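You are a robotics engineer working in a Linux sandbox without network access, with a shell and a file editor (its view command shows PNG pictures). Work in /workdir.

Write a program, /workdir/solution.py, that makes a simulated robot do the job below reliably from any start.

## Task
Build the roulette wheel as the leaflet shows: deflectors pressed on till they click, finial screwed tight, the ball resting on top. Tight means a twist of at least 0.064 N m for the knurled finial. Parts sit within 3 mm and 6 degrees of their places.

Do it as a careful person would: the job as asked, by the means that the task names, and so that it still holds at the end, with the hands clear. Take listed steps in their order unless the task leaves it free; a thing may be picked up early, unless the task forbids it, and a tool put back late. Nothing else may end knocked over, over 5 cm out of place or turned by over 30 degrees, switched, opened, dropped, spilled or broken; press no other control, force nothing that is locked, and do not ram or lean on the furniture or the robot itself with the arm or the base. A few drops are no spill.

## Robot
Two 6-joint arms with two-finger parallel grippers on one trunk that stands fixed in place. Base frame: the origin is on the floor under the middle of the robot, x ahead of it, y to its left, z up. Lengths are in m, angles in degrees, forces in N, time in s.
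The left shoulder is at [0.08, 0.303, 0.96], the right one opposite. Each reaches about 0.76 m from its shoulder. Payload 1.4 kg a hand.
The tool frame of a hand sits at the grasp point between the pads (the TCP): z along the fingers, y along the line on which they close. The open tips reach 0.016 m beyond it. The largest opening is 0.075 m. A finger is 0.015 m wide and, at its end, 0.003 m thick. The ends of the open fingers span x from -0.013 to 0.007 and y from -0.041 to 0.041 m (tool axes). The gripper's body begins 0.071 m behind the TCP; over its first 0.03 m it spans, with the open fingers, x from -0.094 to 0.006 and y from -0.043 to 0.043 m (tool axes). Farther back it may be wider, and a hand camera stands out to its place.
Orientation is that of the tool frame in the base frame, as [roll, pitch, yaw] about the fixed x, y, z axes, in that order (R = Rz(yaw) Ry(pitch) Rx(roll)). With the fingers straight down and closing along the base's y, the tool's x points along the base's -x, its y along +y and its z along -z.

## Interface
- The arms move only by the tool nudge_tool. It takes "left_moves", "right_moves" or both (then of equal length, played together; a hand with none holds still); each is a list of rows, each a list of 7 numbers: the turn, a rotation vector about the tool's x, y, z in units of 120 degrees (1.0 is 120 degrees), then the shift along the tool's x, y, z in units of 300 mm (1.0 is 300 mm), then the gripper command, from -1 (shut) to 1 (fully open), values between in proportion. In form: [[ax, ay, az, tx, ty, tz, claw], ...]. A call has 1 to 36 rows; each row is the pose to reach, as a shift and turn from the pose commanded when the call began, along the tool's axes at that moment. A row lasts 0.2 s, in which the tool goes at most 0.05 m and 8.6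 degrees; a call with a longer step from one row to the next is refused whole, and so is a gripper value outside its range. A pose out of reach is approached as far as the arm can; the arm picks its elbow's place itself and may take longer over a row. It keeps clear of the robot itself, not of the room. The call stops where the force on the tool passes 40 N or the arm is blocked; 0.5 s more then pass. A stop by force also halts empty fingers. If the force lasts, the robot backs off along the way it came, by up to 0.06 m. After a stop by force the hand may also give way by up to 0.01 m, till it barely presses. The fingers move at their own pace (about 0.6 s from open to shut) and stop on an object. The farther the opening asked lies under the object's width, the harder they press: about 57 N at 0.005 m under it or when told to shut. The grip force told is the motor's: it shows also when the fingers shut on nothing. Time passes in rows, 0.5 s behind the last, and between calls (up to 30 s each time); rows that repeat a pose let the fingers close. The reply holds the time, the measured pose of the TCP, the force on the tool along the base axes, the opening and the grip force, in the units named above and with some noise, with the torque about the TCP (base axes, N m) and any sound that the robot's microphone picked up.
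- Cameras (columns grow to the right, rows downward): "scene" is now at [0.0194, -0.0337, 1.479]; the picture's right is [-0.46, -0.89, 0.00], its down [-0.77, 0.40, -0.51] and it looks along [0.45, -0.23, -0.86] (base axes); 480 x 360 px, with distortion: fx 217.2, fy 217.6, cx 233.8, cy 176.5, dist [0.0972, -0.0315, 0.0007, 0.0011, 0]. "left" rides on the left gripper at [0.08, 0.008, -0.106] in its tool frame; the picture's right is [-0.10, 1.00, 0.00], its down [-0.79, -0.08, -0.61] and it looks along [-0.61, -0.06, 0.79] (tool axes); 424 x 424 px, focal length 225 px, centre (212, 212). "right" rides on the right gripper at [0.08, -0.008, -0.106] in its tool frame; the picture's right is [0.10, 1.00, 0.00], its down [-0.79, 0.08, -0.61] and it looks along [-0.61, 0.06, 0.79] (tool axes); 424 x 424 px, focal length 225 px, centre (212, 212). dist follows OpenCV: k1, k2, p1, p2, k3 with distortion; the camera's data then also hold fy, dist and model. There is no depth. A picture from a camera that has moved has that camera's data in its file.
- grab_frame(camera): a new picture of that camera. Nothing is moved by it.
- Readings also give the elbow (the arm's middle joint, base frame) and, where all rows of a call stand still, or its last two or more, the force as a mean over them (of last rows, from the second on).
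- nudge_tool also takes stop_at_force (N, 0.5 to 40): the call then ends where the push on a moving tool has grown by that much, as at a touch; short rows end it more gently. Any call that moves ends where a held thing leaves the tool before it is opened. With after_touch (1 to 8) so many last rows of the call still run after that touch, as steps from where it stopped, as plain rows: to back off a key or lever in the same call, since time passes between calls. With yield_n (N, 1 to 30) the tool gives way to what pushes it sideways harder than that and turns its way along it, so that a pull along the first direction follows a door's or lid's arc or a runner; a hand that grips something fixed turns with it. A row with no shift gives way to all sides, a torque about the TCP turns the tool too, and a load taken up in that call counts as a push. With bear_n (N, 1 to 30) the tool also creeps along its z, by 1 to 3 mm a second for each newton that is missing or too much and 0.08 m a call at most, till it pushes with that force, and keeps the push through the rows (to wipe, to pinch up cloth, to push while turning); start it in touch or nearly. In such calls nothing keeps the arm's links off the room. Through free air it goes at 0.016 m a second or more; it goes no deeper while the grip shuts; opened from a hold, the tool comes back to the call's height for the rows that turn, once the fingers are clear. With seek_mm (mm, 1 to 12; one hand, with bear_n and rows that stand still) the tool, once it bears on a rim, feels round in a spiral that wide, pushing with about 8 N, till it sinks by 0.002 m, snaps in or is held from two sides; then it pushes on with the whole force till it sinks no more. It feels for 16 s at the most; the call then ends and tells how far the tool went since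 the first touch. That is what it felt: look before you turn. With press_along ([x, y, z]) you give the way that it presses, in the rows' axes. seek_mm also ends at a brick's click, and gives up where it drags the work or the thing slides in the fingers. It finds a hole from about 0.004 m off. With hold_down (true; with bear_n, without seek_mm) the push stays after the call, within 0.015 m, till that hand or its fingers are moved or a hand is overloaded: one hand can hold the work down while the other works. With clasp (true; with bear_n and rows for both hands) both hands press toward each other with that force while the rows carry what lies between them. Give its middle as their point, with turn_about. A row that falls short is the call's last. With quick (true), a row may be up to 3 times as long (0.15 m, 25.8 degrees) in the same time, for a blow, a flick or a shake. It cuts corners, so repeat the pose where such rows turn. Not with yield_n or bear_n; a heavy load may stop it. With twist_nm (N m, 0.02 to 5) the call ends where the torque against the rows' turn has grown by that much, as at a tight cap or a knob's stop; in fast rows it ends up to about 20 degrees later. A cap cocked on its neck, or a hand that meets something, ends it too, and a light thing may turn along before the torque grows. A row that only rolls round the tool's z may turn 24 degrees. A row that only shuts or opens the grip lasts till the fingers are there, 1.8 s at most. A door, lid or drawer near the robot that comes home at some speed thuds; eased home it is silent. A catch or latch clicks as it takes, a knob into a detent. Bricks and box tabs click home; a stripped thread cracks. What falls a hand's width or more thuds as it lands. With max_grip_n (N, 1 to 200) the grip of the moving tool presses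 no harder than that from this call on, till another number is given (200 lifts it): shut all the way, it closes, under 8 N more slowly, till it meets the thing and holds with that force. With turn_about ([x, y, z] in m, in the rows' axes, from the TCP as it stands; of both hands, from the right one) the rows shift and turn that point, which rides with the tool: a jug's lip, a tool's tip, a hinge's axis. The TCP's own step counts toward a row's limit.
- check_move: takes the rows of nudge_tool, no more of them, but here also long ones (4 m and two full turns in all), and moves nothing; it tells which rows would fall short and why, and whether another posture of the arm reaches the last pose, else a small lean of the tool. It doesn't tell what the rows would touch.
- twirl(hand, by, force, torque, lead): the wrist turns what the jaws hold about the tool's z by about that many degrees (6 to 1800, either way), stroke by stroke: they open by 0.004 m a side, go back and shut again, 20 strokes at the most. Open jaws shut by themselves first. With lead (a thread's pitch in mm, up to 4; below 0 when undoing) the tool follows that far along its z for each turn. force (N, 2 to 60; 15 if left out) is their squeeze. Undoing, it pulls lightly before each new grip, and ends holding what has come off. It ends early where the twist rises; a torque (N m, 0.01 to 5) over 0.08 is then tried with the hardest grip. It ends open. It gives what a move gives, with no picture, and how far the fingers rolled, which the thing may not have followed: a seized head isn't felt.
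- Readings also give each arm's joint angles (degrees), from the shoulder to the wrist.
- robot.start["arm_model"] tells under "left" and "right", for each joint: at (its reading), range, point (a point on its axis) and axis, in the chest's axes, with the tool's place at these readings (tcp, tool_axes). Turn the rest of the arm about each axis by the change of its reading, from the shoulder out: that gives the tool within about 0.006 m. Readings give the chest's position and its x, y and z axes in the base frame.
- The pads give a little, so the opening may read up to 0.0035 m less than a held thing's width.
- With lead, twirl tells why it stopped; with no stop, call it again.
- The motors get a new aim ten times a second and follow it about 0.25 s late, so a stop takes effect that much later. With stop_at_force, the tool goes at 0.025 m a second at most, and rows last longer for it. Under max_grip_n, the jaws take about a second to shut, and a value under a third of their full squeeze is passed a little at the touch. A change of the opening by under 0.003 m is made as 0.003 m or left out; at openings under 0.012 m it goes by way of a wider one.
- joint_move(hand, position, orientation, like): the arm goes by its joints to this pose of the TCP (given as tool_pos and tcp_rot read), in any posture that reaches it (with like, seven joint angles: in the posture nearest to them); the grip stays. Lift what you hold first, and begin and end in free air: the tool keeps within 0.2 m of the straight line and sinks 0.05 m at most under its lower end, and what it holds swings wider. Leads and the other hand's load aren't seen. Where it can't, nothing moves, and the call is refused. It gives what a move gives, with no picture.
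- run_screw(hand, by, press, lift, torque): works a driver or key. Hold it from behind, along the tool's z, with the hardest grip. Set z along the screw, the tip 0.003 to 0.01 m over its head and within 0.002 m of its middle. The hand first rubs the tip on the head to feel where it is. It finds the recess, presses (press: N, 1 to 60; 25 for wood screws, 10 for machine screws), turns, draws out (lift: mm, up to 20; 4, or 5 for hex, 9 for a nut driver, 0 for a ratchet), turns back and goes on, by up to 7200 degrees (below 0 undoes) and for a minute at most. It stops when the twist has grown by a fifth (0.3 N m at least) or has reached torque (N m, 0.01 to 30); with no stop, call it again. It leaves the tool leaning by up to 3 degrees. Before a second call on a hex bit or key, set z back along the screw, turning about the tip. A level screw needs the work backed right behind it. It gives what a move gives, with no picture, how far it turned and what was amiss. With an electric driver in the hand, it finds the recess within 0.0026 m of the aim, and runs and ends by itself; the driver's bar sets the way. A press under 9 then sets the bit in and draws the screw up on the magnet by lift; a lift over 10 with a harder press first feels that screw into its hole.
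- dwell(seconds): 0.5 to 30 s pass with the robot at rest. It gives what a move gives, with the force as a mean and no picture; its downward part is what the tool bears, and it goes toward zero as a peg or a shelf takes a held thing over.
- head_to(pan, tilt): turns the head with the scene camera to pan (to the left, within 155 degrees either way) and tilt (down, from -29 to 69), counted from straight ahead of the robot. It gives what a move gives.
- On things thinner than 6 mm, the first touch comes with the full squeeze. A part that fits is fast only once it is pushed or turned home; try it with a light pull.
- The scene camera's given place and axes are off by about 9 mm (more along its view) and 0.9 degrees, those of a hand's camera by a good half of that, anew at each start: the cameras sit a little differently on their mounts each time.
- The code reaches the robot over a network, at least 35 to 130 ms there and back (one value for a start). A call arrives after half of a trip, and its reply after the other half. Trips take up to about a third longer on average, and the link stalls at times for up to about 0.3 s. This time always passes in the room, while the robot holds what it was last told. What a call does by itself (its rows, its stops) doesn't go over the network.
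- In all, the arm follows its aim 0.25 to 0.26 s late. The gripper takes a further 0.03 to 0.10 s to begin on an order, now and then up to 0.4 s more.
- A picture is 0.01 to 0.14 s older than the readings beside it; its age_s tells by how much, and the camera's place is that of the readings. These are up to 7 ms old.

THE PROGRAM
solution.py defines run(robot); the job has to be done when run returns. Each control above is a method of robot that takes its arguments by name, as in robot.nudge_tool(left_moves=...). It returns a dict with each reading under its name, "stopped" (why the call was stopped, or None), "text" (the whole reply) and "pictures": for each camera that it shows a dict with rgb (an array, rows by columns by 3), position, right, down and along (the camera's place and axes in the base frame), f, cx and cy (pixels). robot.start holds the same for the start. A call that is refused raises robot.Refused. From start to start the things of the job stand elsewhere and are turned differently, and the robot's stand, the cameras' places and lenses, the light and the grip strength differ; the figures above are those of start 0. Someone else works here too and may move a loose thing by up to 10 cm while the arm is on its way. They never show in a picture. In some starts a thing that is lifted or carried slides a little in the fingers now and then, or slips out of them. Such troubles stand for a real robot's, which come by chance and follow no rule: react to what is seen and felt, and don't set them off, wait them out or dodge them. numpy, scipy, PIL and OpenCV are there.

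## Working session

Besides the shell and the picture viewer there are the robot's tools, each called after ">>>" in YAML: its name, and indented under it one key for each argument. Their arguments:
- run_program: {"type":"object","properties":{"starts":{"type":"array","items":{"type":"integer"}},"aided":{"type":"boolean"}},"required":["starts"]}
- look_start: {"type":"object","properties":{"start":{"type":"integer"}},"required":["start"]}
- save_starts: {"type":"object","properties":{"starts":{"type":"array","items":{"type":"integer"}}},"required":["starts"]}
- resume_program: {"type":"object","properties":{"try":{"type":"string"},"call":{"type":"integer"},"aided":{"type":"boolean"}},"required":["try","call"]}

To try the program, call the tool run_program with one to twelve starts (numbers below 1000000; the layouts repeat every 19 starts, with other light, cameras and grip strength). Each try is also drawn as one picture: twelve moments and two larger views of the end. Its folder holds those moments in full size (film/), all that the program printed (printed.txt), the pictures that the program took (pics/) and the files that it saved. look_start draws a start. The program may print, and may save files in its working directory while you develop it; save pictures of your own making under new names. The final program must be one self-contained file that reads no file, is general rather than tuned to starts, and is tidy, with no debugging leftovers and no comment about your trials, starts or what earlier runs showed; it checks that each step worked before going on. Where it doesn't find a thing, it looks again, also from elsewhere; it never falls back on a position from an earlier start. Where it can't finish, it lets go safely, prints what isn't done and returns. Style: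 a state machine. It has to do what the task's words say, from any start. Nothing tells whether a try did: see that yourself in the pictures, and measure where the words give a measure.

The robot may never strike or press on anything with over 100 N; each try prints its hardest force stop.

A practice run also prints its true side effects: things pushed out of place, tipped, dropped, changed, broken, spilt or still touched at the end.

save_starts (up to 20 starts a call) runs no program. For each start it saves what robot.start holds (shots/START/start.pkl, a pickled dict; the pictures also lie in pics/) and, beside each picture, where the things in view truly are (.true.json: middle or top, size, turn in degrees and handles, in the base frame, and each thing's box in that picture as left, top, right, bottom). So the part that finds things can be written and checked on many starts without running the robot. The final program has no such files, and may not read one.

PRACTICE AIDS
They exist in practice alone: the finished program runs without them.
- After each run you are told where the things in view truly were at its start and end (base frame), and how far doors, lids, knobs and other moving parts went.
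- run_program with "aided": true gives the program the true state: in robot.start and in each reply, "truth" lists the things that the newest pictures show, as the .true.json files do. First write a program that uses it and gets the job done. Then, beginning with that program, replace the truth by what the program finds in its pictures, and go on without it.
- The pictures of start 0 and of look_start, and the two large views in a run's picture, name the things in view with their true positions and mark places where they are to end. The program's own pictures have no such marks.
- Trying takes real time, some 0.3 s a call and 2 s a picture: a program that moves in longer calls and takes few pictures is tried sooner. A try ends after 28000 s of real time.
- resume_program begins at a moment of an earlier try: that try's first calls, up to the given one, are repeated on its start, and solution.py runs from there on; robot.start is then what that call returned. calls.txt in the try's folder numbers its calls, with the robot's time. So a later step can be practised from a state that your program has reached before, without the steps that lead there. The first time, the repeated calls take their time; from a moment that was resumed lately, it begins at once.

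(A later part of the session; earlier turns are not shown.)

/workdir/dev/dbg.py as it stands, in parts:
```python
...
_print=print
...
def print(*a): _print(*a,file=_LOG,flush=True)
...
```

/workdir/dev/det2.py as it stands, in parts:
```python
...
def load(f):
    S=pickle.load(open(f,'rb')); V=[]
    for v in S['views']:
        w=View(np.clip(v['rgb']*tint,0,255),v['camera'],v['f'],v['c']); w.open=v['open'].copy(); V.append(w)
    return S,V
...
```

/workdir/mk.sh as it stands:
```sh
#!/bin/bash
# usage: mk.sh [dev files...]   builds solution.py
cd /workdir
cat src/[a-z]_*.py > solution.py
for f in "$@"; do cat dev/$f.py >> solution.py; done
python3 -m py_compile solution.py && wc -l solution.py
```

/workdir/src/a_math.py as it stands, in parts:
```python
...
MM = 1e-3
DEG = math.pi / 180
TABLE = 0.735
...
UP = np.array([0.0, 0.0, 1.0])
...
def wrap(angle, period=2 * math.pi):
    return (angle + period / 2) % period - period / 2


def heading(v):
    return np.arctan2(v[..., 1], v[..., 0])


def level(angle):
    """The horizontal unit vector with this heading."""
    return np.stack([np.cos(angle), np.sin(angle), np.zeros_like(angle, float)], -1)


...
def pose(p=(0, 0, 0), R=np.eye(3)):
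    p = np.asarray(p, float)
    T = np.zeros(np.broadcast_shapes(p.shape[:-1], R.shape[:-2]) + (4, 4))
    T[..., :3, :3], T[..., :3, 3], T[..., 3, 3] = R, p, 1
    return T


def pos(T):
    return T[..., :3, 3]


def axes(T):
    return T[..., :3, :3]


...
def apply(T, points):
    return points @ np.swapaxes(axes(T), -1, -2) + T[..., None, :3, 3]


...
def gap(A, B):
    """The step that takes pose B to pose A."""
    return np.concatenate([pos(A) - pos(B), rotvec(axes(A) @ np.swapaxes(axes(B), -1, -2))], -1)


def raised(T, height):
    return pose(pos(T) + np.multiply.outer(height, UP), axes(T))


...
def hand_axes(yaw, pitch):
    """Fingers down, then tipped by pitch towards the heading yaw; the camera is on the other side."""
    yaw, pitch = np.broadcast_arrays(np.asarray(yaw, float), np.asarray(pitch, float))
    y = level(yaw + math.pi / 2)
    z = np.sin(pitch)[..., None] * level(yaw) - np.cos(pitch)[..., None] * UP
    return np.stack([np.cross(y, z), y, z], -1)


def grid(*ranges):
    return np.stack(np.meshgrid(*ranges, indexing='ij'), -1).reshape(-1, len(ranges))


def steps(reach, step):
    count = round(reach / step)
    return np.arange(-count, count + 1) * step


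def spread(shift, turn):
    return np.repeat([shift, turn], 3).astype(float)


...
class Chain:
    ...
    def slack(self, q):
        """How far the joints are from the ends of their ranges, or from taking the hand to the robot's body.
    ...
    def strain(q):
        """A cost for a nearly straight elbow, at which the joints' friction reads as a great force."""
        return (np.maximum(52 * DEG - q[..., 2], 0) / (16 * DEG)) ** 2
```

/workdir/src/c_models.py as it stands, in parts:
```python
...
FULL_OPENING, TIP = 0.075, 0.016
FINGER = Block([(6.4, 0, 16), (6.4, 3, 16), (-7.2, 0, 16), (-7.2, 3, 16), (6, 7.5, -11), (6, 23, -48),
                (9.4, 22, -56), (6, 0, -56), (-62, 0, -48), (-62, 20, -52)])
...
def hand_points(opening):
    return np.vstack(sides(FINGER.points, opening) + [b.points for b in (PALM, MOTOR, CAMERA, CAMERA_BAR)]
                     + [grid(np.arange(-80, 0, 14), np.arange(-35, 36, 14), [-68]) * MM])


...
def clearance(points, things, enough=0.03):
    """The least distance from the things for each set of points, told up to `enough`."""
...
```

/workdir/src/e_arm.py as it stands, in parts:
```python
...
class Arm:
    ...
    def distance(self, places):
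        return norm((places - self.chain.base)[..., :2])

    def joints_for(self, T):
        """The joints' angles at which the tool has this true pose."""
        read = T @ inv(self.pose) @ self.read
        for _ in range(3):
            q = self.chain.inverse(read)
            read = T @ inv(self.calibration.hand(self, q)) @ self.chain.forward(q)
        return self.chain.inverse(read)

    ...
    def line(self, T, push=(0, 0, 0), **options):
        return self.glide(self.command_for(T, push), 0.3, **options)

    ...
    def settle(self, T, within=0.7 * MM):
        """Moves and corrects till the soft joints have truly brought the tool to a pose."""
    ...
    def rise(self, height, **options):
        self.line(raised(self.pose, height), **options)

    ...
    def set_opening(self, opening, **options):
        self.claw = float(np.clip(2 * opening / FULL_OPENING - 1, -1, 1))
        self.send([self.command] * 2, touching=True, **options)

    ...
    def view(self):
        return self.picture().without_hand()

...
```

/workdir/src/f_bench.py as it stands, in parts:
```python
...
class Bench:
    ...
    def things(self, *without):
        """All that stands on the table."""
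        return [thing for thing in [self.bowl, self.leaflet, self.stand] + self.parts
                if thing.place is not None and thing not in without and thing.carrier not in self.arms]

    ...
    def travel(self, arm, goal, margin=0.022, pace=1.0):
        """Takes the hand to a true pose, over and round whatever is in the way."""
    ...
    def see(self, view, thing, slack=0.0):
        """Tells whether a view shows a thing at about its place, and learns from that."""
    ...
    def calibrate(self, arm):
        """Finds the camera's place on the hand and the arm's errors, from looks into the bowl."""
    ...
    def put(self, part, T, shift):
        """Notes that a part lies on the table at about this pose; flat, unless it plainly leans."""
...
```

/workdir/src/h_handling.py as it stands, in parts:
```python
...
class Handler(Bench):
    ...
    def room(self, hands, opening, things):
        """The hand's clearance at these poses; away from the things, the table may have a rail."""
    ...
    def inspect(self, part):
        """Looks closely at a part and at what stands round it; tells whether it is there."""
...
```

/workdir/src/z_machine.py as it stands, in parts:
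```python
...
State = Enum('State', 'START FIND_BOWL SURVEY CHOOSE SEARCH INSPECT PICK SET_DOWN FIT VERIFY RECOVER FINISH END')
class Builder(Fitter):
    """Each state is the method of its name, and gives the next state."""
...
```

```bash
cd /workdir; ls dev/only_*; cat dev/only_pinch.py; cat dev/t_push.py; python3 dev/sm.py 044_start51; python3 dev/sm.py 042_start13;  python3 dev/sm.py 050; ls runs/057_start2 runs/057_start2/film
```

```text
dev/only_cam.py
dev/only_defl.py
dev/only_pinch.py
dev/only_reach.py
dev/only_survey.py

def _choose(self):
    if not self.bowl_found: return State.FIND_BOWL
    if self.border is None: return State.SURVEY
    Builder.on_recover=lambda self: State.END
    arm=self.arms[0]; self.calibrate(arm); ch=arm.chain
    wheel=[p for p in self.parts if p.name=='wheel'][0]; self.inspect(wheel); _print('wheel',pos(wheel.pose),arm.distance(pos(wheel.pose)))
    def truth():
        T=[r for n,kw,r,_ in ROBOT.log if n=='grab_frame'][-1]['truth']; return np.array([t['centre'] for t in T if 'wheel' in t['name']][0])
    radial=heading(pos(wheel.pose)-ch.base); R=hand_axes(radial,62*DEG); corner=np.array([6.4*MM,0,16*MM])
    for short,force in ((2,10),(4,10),(6,10),(7,10),(8,10),(9,10),(6,25),(7,5),(6,200)):
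        def goal(h=0): return pose(pos(wheel.pose)+(0.030+h)*UP-short*MM*level(radial)-R@corner,R)
        self.travel(arm,goal(0.03),margin=0.008); arm.set_opening(0.04)
        for h in (0.012,0,0):
            self.calibration.loosen(wheel) if h else 0; self.see(arm.view(),wheel); arm.settle(goal(h),0.6*MM)
        self.see(arm.view(),wheel); a=truth(); d=(apply(arm.pose,corner[None])[0]-pos(wheel.pose))
        arm.set_opening(0,max_grip_n=force); w=arm.opening; arm.view(); b=truth()
        arm.line(pose(pos(arm.pose)-0.012*level(radial),axes(arm.pose)),touching=True); arm.view(); c=truth(); w2=arm.opening
        if arm.opening>0.01: arm.line(pose(pos(arm.pose)+0.012*level(radial),axes(arm.pose)),touching=True)
        arm.set_opening(0.04); arm.rise(0.03); self.put(wheel,wheel.pose,0.01); self.see(arm.view(),wheel)
        _print(short,force,'at %.1f %.1f'%(d@level(radial)*1e3,d[2]*1e3),'w %.1f %.1f'%(w*1e3,w2*1e3),'moved %.0f %.0f'%((b-a)@level(radial)*1e3,(c-b)@level(radial)*1e3))
    return State.END
Builder.on_choose=_choose
exec(open('/workdir/dev/up.py').read())
B=state('057_start2',77); arm=B.arms[0]; w=part(B,'wheel')
for p in B.parts:
    if p.name in('spacer','bearing','deflector')+tuple(sys.argv[1:]): p.place=None
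radial=heading(pos(w.pose)-arm.chain.base); others=B.things(w)
P=hand_points(0.075)
res=[]
for side in (1,-1):
    for pitch in range(66,92,2):
      for a in range(0,41,5):
        for h in (0.020,0.025):
            n=level(radial+side*(a+90)*DEG); fw=level(radial+side*a*DEG)
            R=hand_axes(radial+side*a*DEG,pitch*DEG)@rot([0,0,side*90*DEG]); assert R[:,0]@n>0.99
            tip=np.array([6.4*MM,-np.sign(R[2,1])*0.039,TIP])
            T=pose(pos(w.pose)+h*UP-0.0122*n+0.006*fw-R@tip,R); d=level(radial+side*(a+90+10)*DEG)
            L=np.arange(-0.006,0.05,0.003); Ts=pose(pos(T)+np.outer(L,d),R); q=arm.joints_for(Ts)
            pts=apply(Ts,P); room=np.minimum(clearance(pts,others),pts[...,2].min(-1)-TABLE)
            wp=apply(pose(pos(w.pose)+np.outer(np.maximum(L,0),d),np.eye(3)),w.shape.points); wr=clearance(wp,others)
            disc=clearance(apply(pose(pos(T)-0.004*n,R),P)[None],[w])[0]
            ok=(q[:,2]>27*DEG)&(arm.chain.slack(q)>3*DEG)&(room>0.006)&(wr>0.006)&(disc>0.003); m=np.argmin(ok) if not ok.all() else len(L)
            if m>3: res.append((arm.distance(pos(w.pose))-arm.distance(pos(w.pose)+L[m-1]*d),side,pitch,a,h,L[m-1],room[:m].min(),disc,q[:m,2].min()/DEG))
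res.sort(reverse=True)
for s in(1,-1):
  for r in [r for r in res if r[1]==s][:7]: print('gain %.4f side %d pitch %d a %d h %.3f L %.3f room %.4f disc %.4f elbow %.0f'%r)
044_start51 FIND#4 SURV#14 defl/l13x1 defl/l29x1 defl/l37x3 defl/r45x1 spac/r33x1 bear/r33x3 (ball/r29) (ball/r25) (whee/r61) whee/r49x1 <VERIFY: the wheel is not at its seat> whee/l33 cone/r33x1 turr/r33x1 cros/l33x1 coll/l33x1 fini/l33 <FIT: something is in the way of the left hand>x3 <VERIFY: the finial is not at its seat> fini/r33!! ball/r33 <The wheel is built.>
042_start13 FIND#4 SURV#14 defl/l13x1 defl/l29x1 defl/l41x1 (defl/l9) defl/l53 < the arm was blocked 228> < the arm was blocked (hand on some 229> <FIT: something is in the way of the left hand>x2 (defl/l53) SEAR#245 SURV#245 SEAR#305 SURV#305 SEAR#363 SURV#363 SEAR#431 <Not done: deflector, spacer, bearing, wheel, cone, turret, cross, collar, finial, ball>
050_start2 
runs/057_start2:
calls.txt
film
film.png
log.pkl
log.txt
pics
printed.txt
solution.py

runs/057_start2/film:
00_0s.png
01_46s.png
02_86s.png
03_161s.png
04_268s.png
05_372s.png
06_592s.png
07_771s.png
08_957s.png
09_1178s.png
10_1377s.png
11_1643s.png
```

```bash
cd /workdir; for r in 023 024 025 050; do echo "=== $r"; tail -c 1500 runs/${r}_start2/solution.py; echo ---; tail -n 14 runs/${r}_start2/printed.txt | cut -c1-200; done
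```

```text
=== 023
ind.name=='ball' else 0)],t['yaw']*DEG),standing(3*MM,2*DEG if p.kind.period>0.2 else 0.1*DEG))
        wheel=[p for p in b.parts if p.kind.name=='wheel'][0]
        v=b.look_at(arm,pos(wheel.pose),0.25); b.see_part(arm,v,wheel)
        c=pos(wheel.pose); radial=heading(c-arm.chain.base)
        arm.set_opening(0)
        a,yaw,pitch=grid(radial+math.pi+steps(60,10)*DEG,radial+steps(40,5)*DEG,np.arange(20,56,5)*DEG).T
        R=hand_axes(yaw,pitch); P=c+0.066*level(a)+0.010*UP
        H=pose(P-TIP*R[...,2]-0.0064*R[...,0],R)
        sl=arm.reaches(H); room=arm.clearance(H,b.things(wheel),opening=0)
        cost=np.where((sl>6*DEG)&(room>0.006),pitch+abs(wrap(a-radial-math.pi-40*DEG))*0.3,np.inf); k=cost.argmin(); print('choice',cost[k],a[k]/DEG,yaw[k]/DEG,pitch[k]/DEG,sl[k]/DEG,room[k]); H=H[k]
        b.travel(arm,raised(H,0.04)); arm.settle(raised(H,0.01),0.002); b.see_part(arm,arm.view(),wheel); show_truth(robot,b,arm,'wheel')
        print('CALLS',len(robot.log))
        for d in (0,-5,-10,-15):
            arm.line(raised(H,d*MM),touching=True); trace('PRESS',d,gap(arm.pose,H)/spread(MM,DEG),arm.force)
        for s in (10,20,30,40):
            arm.line(moved(H,[-0.3*s*MM,-s*MM,-15*MM,0,0,0]),touching=True); trace('DRAG',s,gap(arm.pose,H)/spread(MM,DEG),arm.force); arm.picture(); print([(t['centre'],t['yaw'],t['tilt']) for t in truth_now(robot) if 'wheel' in t['name']])
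        arm.line(raised(arm.pose,0.04))
    except Exception: traceback.print_exc()
    robot.save()
---
the right camera did not see the bowl where it was
see bowl 1.34 224 8.09 [-7.24 13.43  4.14 -3.06 -3.07  5.97]
see bowl 1.31 194 2.43 [ 2.34  2.52  2.35 -0.11 -0.69  0.23]
see bowl 1.27 230 1.88 [ 1.44  1.17  0.06 -0.12 -0.1   0.05]
see bowl 1.29 216 1.78 [ 0.45  1.44  1.76  0.04 -0.12  0.13]
see wheel 0.61 185 1.43 [ 0.64 -1.01 -1.62 -0.32 -0.05  0.13]
choice inf 133.68457312144704 -26.31542687855297 20.0 -79.8125265187745 0.009766718577881472
Traceback (most recent call last):
  File "solution.py", line 1259, in run
    b.travel(arm,raised(H,0.04)); arm.settle(raised(H,0.01),0.002); b.see_part(arm,arm.view(),wheel); show_truth(robot,b,arm,'wheel')
    ~~~~~~~~^^^^^^^^^^^^^^^^^^^^
  File "solution.py", line 1006, in travel
    raise Trouble('a pose is out of reach')
<run_path>.Trouble: a pose is out of reach
=== 024
66*level(a)+0.010*UP
        H=pose(P-TIP*R[...,2],R); low=apply(H,hand_points(0))[:,:2*len(FINGER.points),2].min(-1); H=raised(H,P[:,2]-low)
        sl=arm.reaches(H); room=arm.clearance(H,b.things(wheel),opening=0)
        cost=np.where((sl>8*DEG)&(room>0.008),pitch+0.2*abs(roll)+abs(wrap(a-radial-math.pi-40*DEG))*0.1,np.inf); k=cost.argmin(); print('choice',cost[k],a[k]/DEG,yaw[k]/DEG,pitch[k]/DEG,roll[k]/DEG,sl[k]/DEG,room[k]); H=H[k]
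        b.travel(arm,raised(H,0.04)); arm.settle(raised(H,0.01),0.002); b.see_part(arm,arm.view(),wheel); show_truth(robot,b,arm,'wheel')
        print('CALLS',len(robot.log))
        for d in (0,-5,-10,-15):
            arm.line(raised(H,d*MM),touching=True); trace('PRESS',d,gap(arm.pose,H)/spread(MM,DEG),arm.force)
        for s in (10,20,30,40):
            arm.line(moved(H,[-0.3*s*MM,-s*MM,-15*MM,0,0,0]),touching=True); trace('DRAG',s,gap(arm.pose,H)/spread(MM,DEG),arm.force); arm.picture(); print([(t['centre'],t['yaw'],t['tilt']) for t in truth_now(robot) if 'wheel' in t['name']])
        arm.line(raised(arm.pose,0.04))
        for pitch in (75,60):
            H=pose([0.62,-0.46,TABLE+0.12],hand_axes(-16*DEG,pitch*DEG)); b.travel(arm,H); arm.settle(H)
            arm.line(raised(H,-0.125),pace=0.2,stop_at_force=6,touching=True); P=apply(arm.pose,hand_points(0)); trace('CAM',pitch,(pos(arm.pose)[2]-TABLE)/MM,(P[:,2].min()-TABLE)/MM,arm.force,arm.reply['stopped']); arm.line(H)
    except Exception: traceback.print_exc()
    robot.save()
---
PRESS 0 [ 3.94  1.4   7.13  0.17 -1.58  0.06] [-4.7 -1.2  1.2]
PRESS -5 [ 7.11  2.41  7.03  0.48 -2.17 -0.07] [ 0.1  0.3 -0.1]
PRESS -10 [ 9.28  2.83  6.89  0.63 -2.64 -0.06] [2.3 1.2 1.6]
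PRESS -15 [13.65  4.03  6.28  1.   -3.95 -0.05] [-4.5 -1.5  2.7]
DRAG 10 [ 8.14 -1.    5.17  1.16 -3.7   0.52] [2.1 1.3 1.8]
[([0.789, -0.128, 0.752], -52.0, 0)]
DRAG 20 [  6.05 -17.91   5.17   0.62  -3.67  -0.16] [7.  2.1 0.8]
[([0.789, -0.128, 0.752], -52.0, 0)]
DRAG 30 [  2.15 -26.77   4.19   0.52  -3.76  -0.21] [2.7 1.1 1.7]
[([0.789, -0.128, 0.752], -52.0, 0)]
DRAG 40 [ -7.76 -39.41  -5.43   0.14  -2.1   -0.29] [2.8 0.9 0.3]
[([0.789, -0.128, 0.752], -52.0, 0)]
CAM 75 -4.88 -76.17 [-0.8  0.4  0.9] None
CAM 60 -4.20 -42.10 [-2.3  0.8  2.7] None
=== 025
e((sl>8*DEG)&(room>0.008),pitch+0.2*abs(roll)+abs(wrap(a-radial-math.pi-40*DEG))*0.1,np.inf); k=cost.argmin(); print('choice',cost[k],a[k]/DEG,yaw[k]/DEG,pitch[k]/DEG,roll[k]/DEG,sl[k]/DEG,room[k]); H=H[k]
        b.travel(arm,raised(H,0.04)); arm.settle(raised(H,0.01),0.002)
        print('CALLS',len(robot.log))
        def tau(): return arm.chain.jacobian(arm.q).T@np.hstack([arm.force,arm.reply['right_ft_torque']]), (arm.chain.inverse(arm.command)-arm.q-arm.sag)
        for f in (0,3,6,9,12):
            arm.line(H,push=-f*UP,touching=True); trace('PRESS',f,gap(arm.pose,H)/spread(MM,DEG),arm.force,tau()[0],tau()[0]/tau()[1])
        for s in (10,20,30,40):
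            arm.line(moved(H,[-0.3*s*MM,-s*MM,0,0,0,0]),push=[-1.5,-4,-12],touching=True); trace('DRAG',s,gap(arm.pose,H)/spread(MM,DEG),arm.force); arm.picture(); print([(t['centre'],t['yaw'],t['tilt']) for t in truth_now(robot) if 'wheel' in t['name']])
        arm.line(arm.pose,touching=True); arm.line(raised(arm.pose,0.04))
        for pitch in (75,60):
            H=pose([0.60,-0.175,TABLE+0.13],hand_axes(15*DEG,pitch*DEG)); b.travel(arm,H); arm.settle(H)
            arm.line(raised(H,-0.125),pace=0.2,stop_at_force=4,touching=True); P=apply(arm.pose,hand_points(0)); trace('CAM',pitch,(pos(arm.pose)[2]-TABLE)/MM,(P[:,2].min()-TABLE)/MM,P[P[:,2].argmin()],gap(arm.pose,H)/spread(MM,DEG),arm.force,arm.reply['right_ft_torque'],arm.reply['stopped']); arm.line(H)
    except Exception: traceback.print_exc()
    robot.save()
---
PRESS 3 [-0.58  0.85  1.12 -0.01  0.42  0.14] [-2.7 -1.1  2.5] [-0.39 -1.17 -0.45  0.14 -0.12 -0.01] [  257.58 -1048.01    -6.89    14.14   -64.08     6.7 ]
PRESS 6 [-3.12  0.35 -2.57 -0.14  1.24  0.1 ] [ 0.6 -0.3  3.7] [-0.27 -2.56 -1.6  -0.66 -0.07 -0.04] [  79.39 -167.87  -16.73  -17.49   26.03   59.05]
PRESS 9 [-4.52  0.2  -4.64 -0.05  1.48 -0.04] [-2.3  0.1  9.4] [ 0.41 -5.78 -3.25 -0.94  0.07 -0.02] [ -76.96 -111.18  -40.18   -9.45  -21.14    7.79]
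PRESS 12 [ 1.35  1.64  1.92  0.33 -0.18  0.04] [-2.5 -0.3  1.4] [ 0.13 -0.47 -0.04  0.27  0.01  0.01] [  -67.33 -4775.46    -1.37    -8.51    -5.61    -2.25]
DRAG 10 [-18.51  -9.25  -7.9   -0.68   3.56  -0.1 ] [-6.6 -1.1  2.4]
[([0.79, -0.128, 0.752], -52.0, 0)]
DRAG 20 [-19.29 -13.24  -8.13   1.01   3.56   0.84] [-1.  0.  1.]
[([0.79, -0.128, 0.752], -52.0, 0)]
DRAG 30 [-22.65 -18.66  -8.18   1.24   3.2    1.02] [-1.4 -0.2  0.3]
[([0.79, -0.128, 0.752], -52.0, 0)]
DRAG 40 [-28.92 -26.85 -10.72   1.2    4.22   1.07] [-4.  -0.2  2.1]
[([0.79, -0.128, 0.752], -52.0, 0)]
CAM 75 93.28 21.75 [ 0.48 -0.18  0.76] [ -2.4   -0.1  -36.72  -0.17  -0.03   0.  ] [-0.9 -0.7  1.7] [-0.02, 0.09, -0.02] stopped in row 7 (right hand): the force on the tool changed by as much as was 
CAM 60 52.62 15.82 [ 0.46 -0.19  0.75] [ -1.42  -0.77 -77.38  -0.2    0.53  -0.15] [-0.1 -0.5  0.7] [-0.07, 0.08, -0.05] stopped in row 13 (right hand): the force on the tool changed by as much as was
=== 050
eback.format_exc()); _print(traceback.format_exc()[-400:])
    _print('left',[k.name for k,_ in B.todo],'cpu',int(time.process_time()))
    pickle.dump((robot.start,ROBOT.log,ROBOT.marks),open('log.pkl','wb'))

def run(robot):
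    global ROBOT
    ROBOT=Rec(robot); B=Builder(ROBOT); B.park(); arm=B.arms[0]; ch=arm.chain
    np.set_printoptions(precision=1)
    def rzp(T): return np.array([norm((pos(T)-ch.base)[:2])*1e3,T[2,3]*1e3,np.arccos(-T[2,2])/DEG])
    def J(): return np.array(arm.reply['right_joint angles'])[[1,3,4]]
    def go(q,rows):
        q0=ch.inverse(arm.command); u=np.arange(1,rows+1)/rows
        arm.send(ch.forward(q0+np.outer(u,q-q0)),touching=True)
    def tell(tag,q): _print(tag,'J-q',J()-q[1:4]/DEG,'d',rzp(arm.read)-rzp(ch.forward(q)),'F %.0f'%norm(arm.force),'t',arm.reply['clock'],'STOP' if arm.reply['stopped'] else '','REACH' if 'out of reach' in arm.reply['text'] else '')
    def Q(s,e,w): return np.array([-40,s,e,w,0,0])*DEG
    go(Q(40,70,20),20)
    for e in (40,32,28,25,22,19,16):
        q=Q(85-e/2,e,20-e/2+7); go(q,8); tell(f'e{e}',q)
        for k in range(3): arm.send([arm.command],touching=True); tell('   hold',q)
        arm.take(ROBOT.dwell(seconds=3)); tell('   dwell',q)
        q=q+np.array([0,3,0,0,0,0])*DEG; go(q,6); tell('   down',q)
        arm.send([arm.command],touching=True); tell('   hold',q)
        q=q-np.array([0,3,0,0,0,0])*DEG; go(q,6); tell('   up',q)
    pickle.dump((robot.start,ROBOT.log,ROBOT.marks),open('log.pkl','wb'))
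---
   hold J-q [-2.5  4.4 -2.2] d [-1.6  3.8  0.3] F 3 t 81.8  
   hold J-q [-2.5  4.4 -2.2] d [-1.6  3.9  0.3] F 3 t 82.6  
   dwell J-q [-2.2  4.6 -2.4] d [-1.5 -0.6  0. ] F 2 t 86.2  
   down J-q [-1.8  2.5 -2.1] d [1.5 9.7 1.3] F 4 t 88.1  
   hold J-q [-1.8  2.5 -2. ] d [1.5 9.8 1.3] F 2 t 88.9  
   up J-q [-0.3  0.  -0.5] d [1.3 6.7 0.9] F 3 t 91.0  
e16 J-q [-1.7  3.  -1.6] d [-0.6  3.4  0.3] F 1 t 93.2  
   hold J-q [-1.7  3.  -1.6] d [-0.6  3.3  0.3] F 1 t 94.1  
   hold J-q [-1.7  3.  -1.6] d [-0.6  3.3  0.3] F 1 t 94.9  
   hold J-q [-1.7  3.  -1.6] d [-0.6  3.3  0.3] F 1 t 95.8  
   dwell J-q [-1.7  3.  -1.6] d [-0.6  3.3  0.3] F 1 t 99.4  
   down J-q [-1.6  2.9 -1.4] d [-0.6  1.4  0.1] F 5 t 101.2  
   hold J-q [-1.3  2.1 -0.9] d [-0.8  2.3  0. ] F 1 t 102.2  
   up J-q [-2.9  5.5 -3.5] d [0.4 5.6 0.9] F 3 t 104.1  
```

```bash
cd /workdir; cat > dev/only_drag.py <<'E'

def _choose(self):
    if not self.bowl_found: return State.FIND_BOWL
    if self.border is None: return State.SURVEY
    Builder.on_recover=lambda self: State.END
    arm=self.arms[0]; self.calibrate(arm); ch=arm.chain
    wheel=[p for p in self.parts if p.name=='wheel'][0]; self.inspect(wheel); _print('wheel',pos(wheel.pose),arm.distance(pos(wheel.pose)))
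    def truth():
        T=[r for n,kw,r,_ in ROBOT.log if n=='grab_frame'][-1]['truth']; t=[t for t in T if 'wheel' in t['name']][0]; return np.array([*t['centre'],t['yaw'],t['tilt']])
    for force in (4,8,14,20):
        c=pos(wheel.pose); radial=heading(c-ch.base)
        a,yaw,pitch=grid(radial+math.pi+steps(50,10)*DEG,radial+steps(30,5)*DEG,np.arange(30,58,3)*DEG).T
        R=hand_axes(yaw,pitch); P=c+0.068*level(a)+0.010*UP
        H=pose(P-TIP*R[...,2]-0.0064*R[...,0],R); q=arm.joints_for(H)
        pts=apply(H,hand_points(0)); room=np.minimum(clearance(pts,self.things(wheel)),pts[:,2*len(FINGER.points):,2].min(-1)-TABLE)
        cost=np.where((ch.slack(q)>6*DEG)&(room>0.008),pitch+ch.strain(q)+0.3*abs(wrap(a-radial-math.pi))+100*np.maximum(0.015-room,0),np.inf); k=cost.argmin(); H=H[k]
        _print('choice',cost[k],(a[k]-radial)/DEG,(yaw[k]-radial)/DEG,pitch[k]/DEG,q[k]/DEG,room[k])
        self.travel(arm,raised(H,0.04),margin=0.008); arm.set_opening(0.03); self.see(arm.view(),wheel); arm.set_opening(0)
        arm.settle(raised(H,0.004),1.5*MM); arm.view(); t0=truth()
        arm.line(raised(H,-0.003),touching=True); _print(' touch',gap(arm.pose,H)/spread(MM,DEG),arm.force)
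        arm.line(H,push=-force*UP,touching=True); _print(' press',force,gap(arm.pose,H)/spread(MM,DEG),arm.force)
        d=level(a[k])
        for s in (6,12):
            arm.line(pose(pos(H)+s*MM*d,axes(H)),push=-force*UP+0.3*force*d,touching=True); arm.view()
            _print(' drag',s,gap(arm.pose,H)/spread(MM,DEG),arm.force,'wheel',(truth()-t0)*[1e3,1e3,1e3,1,1])
        arm.rise(0,touching=True); arm.rise(0.04); arm.set_opening(0.04); self.put(wheel,wheel.pose,0.01); self.see(arm.view(),wheel)
    return State.END
Builder.on_choose=_choose
E
./mk.sh dbg only_drag
```

```text
2361 solution.py
```

>>> run_program:
  starts: [2]
  aided: true

```text
start 2: the program ran to its end; ended at 307 s after 139 calls; force stops 0; side effects: none; picture: runs/059_start2/film.png
truly, at the start (base frame, m): roulette bowl middle [0.535, 0.002, 0.797], turned -45.0 degrees; white spacer middle [0.703, -0.256, 0.741], turned 141.0 degrees; ball bearing middle [0.602, -0.245, 0.74], turned 100.0 degrees; numbered wheel middle [0.789, -0.128, 0.752], turned -52.0 degrees; wooden cone middle [0.316, 0.107, 0.749], turned -19.0 degrees; brass turret middle [0.508, 0.237, 0.747], turned -134.0 degrees; cross handle middle [0.447, 0.208, 0.74], turned -48.0 degrees; red collar middle [0.393, 0.105, 0.738], turned -134.0 degrees; roulette ball middle [0.672, -0.194, 0.753], turned -46.0 degrees; knurled finial middle [0.272, 0.349, 0.747], turned -32.0 degrees; diamond deflector middle [0.389, 0.294, 0.74], turned 169.0 degrees; diamond deflector middle [0.406, 0.15, 0.74], turned 99.0 degrees; diamond deflector middle [0.287, 0.235, 0.74], turned -167.0 degrees; diamond deflector middle [0.353, 0.249, 0.74], turned 111.0 degrees; roulette leaflet middle [0.68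, 0.302, 0.868], turned -47.0 degrees
truly, at the end (base frame, m): roulette bowl middle [0.535, 0.002, 0.797], turned -45.0 degrees; white spacer middle [0.703, -0.256, 0.741], turned 141.0 degrees; ball bearing middle [0.602, -0.245, 0.74], turned 100.0 degrees; numbered wheel middle [0.79, -0.128, 0.752], turned -52.0 degrees; wooden cone middle [0.316, 0.107, 0.749], turned -19.0 degrees; brass turret middle [0.508, 0.237, 0.747], turned -134.0 degrees; cross handle middle [0.447, 0.208, 0.74], turned -48.0 degrees; roulette ball middle [0.672, -0.194, 0.753], turned -46.0 degrees; knurled finial middle [0.272, 0.349, 0.747], turned -32.0 degrees; ball stand middle [0.672, -0.194, 0.741], turned -46.0 degrees
wheel [ 0.79 -0.13  0.73] 0.7482709566905263
choice 0.8990639438388702 180.0 0.0 51.0 [14.53 73.74 50.49  2.88 -2.14 -5.18] 0.016400117789511056
 touch [ 1.69  2.06  1.35  0.24 -0.7   0.13] [ 3.   0.9 -0.3]
 press 4 [-0.27  2.35 -1.43  0.26 -0.05  0.33] [-4.6 -0.7  4.3]
 drag 6 [-8.43 -0.73 -0.12  0.06  0.48  0.18] [4.  1.8 3.6] wheel [0. 0. 0. 0. 0.]
 drag 12 [-13.18  -2.38  -1.01  -0.04   0.54   0.04] [-2.2 -0.6  5.2] wheel [0. 0. 0. 0. 0.]
choice 0.9092367565594407 180.0 0.0 51.0 [14.61 73.99 49.79  3.2  -2.17 -5.2 ] 0.015491800771338092
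 touch [ 2.03  0.99  0.49  0.15 -0.68 -0.04] [ 0.4 -0.9  1.2]
 press 8 [-3.6   1.06 -2.81  0.11  0.93  0.29] [-2.2 -0.2  8.2]
 drag 6 [-5.81 -0.2   4.77  0.34 -0.5   0.1 ] [ 0.5  0.3 -1.1] wheel [0. 0. 0. 0. 0.]
 drag 12 [-23.08  -4.98  -5.53  -0.33   2.55   0.09] [ 0.7 -0.2  0.8] wheel [1. 0. 0. 0. 0.]
choice 0.9163959691844138 180.0 0.0 51.0 [14.48 74.18 49.41  3.41 -2.15 -5.21] 0.016690436053609974
 touch [ 1.19 -0.3   0.76 -0.17 -0.5   0.2 ] [0.7 0.3 1.1]
 press 14 [-0.92  0.48  0.73  0.51 -0.73  0.09] [-1.5 -0.7  0.7]
 drag 6 [-25.86  -3.97  -7.9   -0.59   4.25   0.41] [-0.7  0.1  0.3] wheel [0. 0. 0. 0. 0.]
 drag 12 [-27.55  -4.14  -8.26  -0.55   3.4    0.62] [-2.9 -0.6  0.2] wheel [0. 0. 0. 0. 0.]
choice 0.9158324632974107 180.0 0.0 51.0 [14.47 74.17 49.43  3.43 -2.15 -5.22] 0.01702055935581595
 touch [ 2.5   0.07  0.88  0.19 -0.98 -0.18] [-3.3 -0.9  0.5]
 press 20 [-0.34  1.69  7.29  0.82 -1.02  0.22] [-6.3 -1.   2.2]
 drag 6 [-27.81  -3.77  -9.88  -0.2    3.98   0.65] [-5.1 -2.   3.8] wheel [0. 0. 0. 0. 0.]
 drag 12 [-37.14  -5.96  -4.28  -0.38   4.76   0.64] [-5.9 -1.   1.2] wheel [0. 0. 0. 0. 0.]
left ['deflector', 'deflector', 'deflector', 'deflector', 'spacer', 'bearing', 'wheel', 'cone', 'turret', 'cross', 'collar', 'finial', 'ball'] cpu 53
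```

```bash
cd /workdir; python3 - <<'E'
import pickle,numpy as np
s,log,_=pickle.load(open('runs/059_start2/log.pkl','rb'))
for i,(n,kw,r,_) in enumerate(log):
    if i>=100 and n=='nudge_tool':
        t=r['text']; 
        print(i+1,len(kw['right_moves']),np.round(np.array(kw['right_moves'][-1][:6])*[120,120,120,300,300,300],1),r['right_force'],t.split('\n')[0][:170] if 'reach' in t or 'short' in t else '')
E
```

```text
101 14 [ -1.5  18.3  -0.5 119.6   8.7  -8.7] [0.7, -0.2, 0.8] 
103 1 [ 0.2  1.   0.2  8.6 -1.1  1.3] [-4.0, -1.0, 2.2] 
104 7 [ -0.   -0.2   0.4 -35.3  -4.6 -29.3] [0.1, 0.9, -1.1] 
105 2 [0. 0. 0. 0. 0. 0.] [3.0, 0.4, -0.5] 
107 1 [  0.3  -4.6  -0.8 -29.9  -0.1  13.3] [-0.8, -0.8, 0.9] 
108 2 [0. 0. 0. 0. 0. 0.] [-2.1, -0.2, 0.1] 
110 2 [0. 0. 0. 0. 0. 0.] [-1.9, -0.4, -0.1] 
111 7 [ 0.2 -0.2 -0.3 29.9  3.7 23.8] [1.2, 0.1, 0.5] 
113 1 [-0.1 -0.2 -0.1  4.6  2.1  4.5] [0.7, 0.3, 1.1] 
114 17 [ -2.9  25.2  -0.2 163.   18.9 -12.4] [-1.5, -0.7, 0.7] 
115 19 [ -2.9  30.2  -1.5 186.1  17.7 -26.9] [-0.7, 0.1, 0.3] 
117 18 [ -2.   25.2  -0.9 171.4  14.4  -1.1] [-2.9, -0.6, 0.2] 
119 1 [ 0.1 -1.3 -0.5 -5.4  0.7  0.8] [-6.5, -1.0, 2.2] 
120 7 [  0.   -0.5  -0.1 -37.6  -5.7 -27.2] [2.4, 0.9, -1.1] 
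121 2 [0. 0. 0. 0. 0. 0.] [0.5, 0.1, -0.8] 
123 1 [  1.2  -3.5   0.9 -22.4  -7.7  12.5] [-4.9, -1.3, 0.3] 
124 2 [0. 0. 0. 0. 0. 0.] [-2.4, 0.0, 0.8] 
126 2 [0. 0. 0. 0. 0. 0.] [-1.9, -0.3, -0.2] 
127 7 [ 0.6  0.9  0.4 38.8  0.7 23.5] [-2.5, -0.9, 1.3] 
128 1 [ 0.3 -0.4 -0.5 -5.1 -1.8  0.5] [-6.3, -2.1, 1.0] 
130 1 [-0.1  0.   0.6  6.9  1.4  3.5] [-3.3, -0.9, 0.5] 
131 22 [ -4.2  35.5  -1.1 224.7  22.3 -31.6] [-6.3, -1.0, 2.2] 
132 26 [ -3.1  43.5  -1.4 260.8  17.7 -57.8] [-5.1, -2.0, 3.8] 
134 24 [ -2.3  38.4  -0.8 238.8  16.2 -29.2] [-5.9, -1.0, 1.2] 
136 1 [ 1.  -1.5  0.3 -6.9 -5.5 -1.6] [-3.4, 0.3, 0.4] 
137 7 [ -0.    0.9   0.  -31.3  -5.5 -29.6] [-0.4, -0.3, -0.4] 
138 2 [0. 0. 0. 0. 0. 0.] [0.4, -0.7, -0.2] 
```

```bash
cd /workdir; python3 - <<'E'
import pickle,numpy as np
s,log,_=pickle.load(open('runs/059_start2/log.pkl','rb'))
for i in (101,114):
    print(i,log[i-1][2]['text'][:700].replace('\n',' | '))
E
```

```text
101 clock: 245.2 | left_tool_pos: [0.1788, 0.4668, 1.0676] | left_tcp_rot: [-179.5, 20.0, -125.0] | left_force: [-0.3, 0.2, -0.6] | left_ft_torque: [-0.02, -0.01, 0.0] | left_gripper_width: 0.075 | left_gripper_force: 0.1 | left_joint angles: [-55.0, -19.5, 0.0, 100.0, 79.5, 89.5, 0.0] | left_elbow: [0.021, 0.244, 1.209] | right_tool_pos: [0.6943, -0.1458, 0.7599] | right_tcp_rot: [-172.2, 49.9, -157.7] | right_force: [0.7, -0.2, 0.8] | right_ft_torque: [-0.03, -0.03, 0.01] | right_gripper_width: 0.0 | right_gripper_force: 43.8 | right_joint angles: [14.5, 69.4, 0.0, 59.2, 1.1, 91.8, -5.1] | right_elbow: [0.319, -0.2331, 1.053] | right joints allow a turn about the tool's z of: [120.0, -110.0] | chest position: [0.0001, -0.0, 0.95
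114 clock: 262.3 | left_tool_pos: [0.1789, 0.4668, 1.0677] | left_tcp_rot: [-179.5, 20.0, -125.0] | left_force: [-0.4, -0.3, 0.0] | left_ft_torque: [0.02, -0.02, -0.04] | left_gripper_width: 0.075 | left_gripper_force: 0.1 | left_joint angles: [-54.9, -19.5, 0.0, 100.0, 79.5, 89.5, 0.1] | left_elbow: [0.021, 0.244, 1.209] | right_tool_pos: [0.7164, -0.139, 0.7669] | right_tcp_rot: [-171.5, 53.3, -157.1] | right_force: [-1.5, -0.7, 0.7] | right_ft_torque: [-0.04, -0.03, 0.0] | right_gripper_width: 0.0 | right_gripper_force: 44.7 | right_joint angles: [14.5, 73.4, 0.0, 51.6, 1.2, 91.7, -5.0] | right_elbow: [0.3242, -0.2311, 1.036] | right joints allow a turn about the tool's z of: [120.0, -110.0] | chest position: [0.0, -0.0, 0.9599
```

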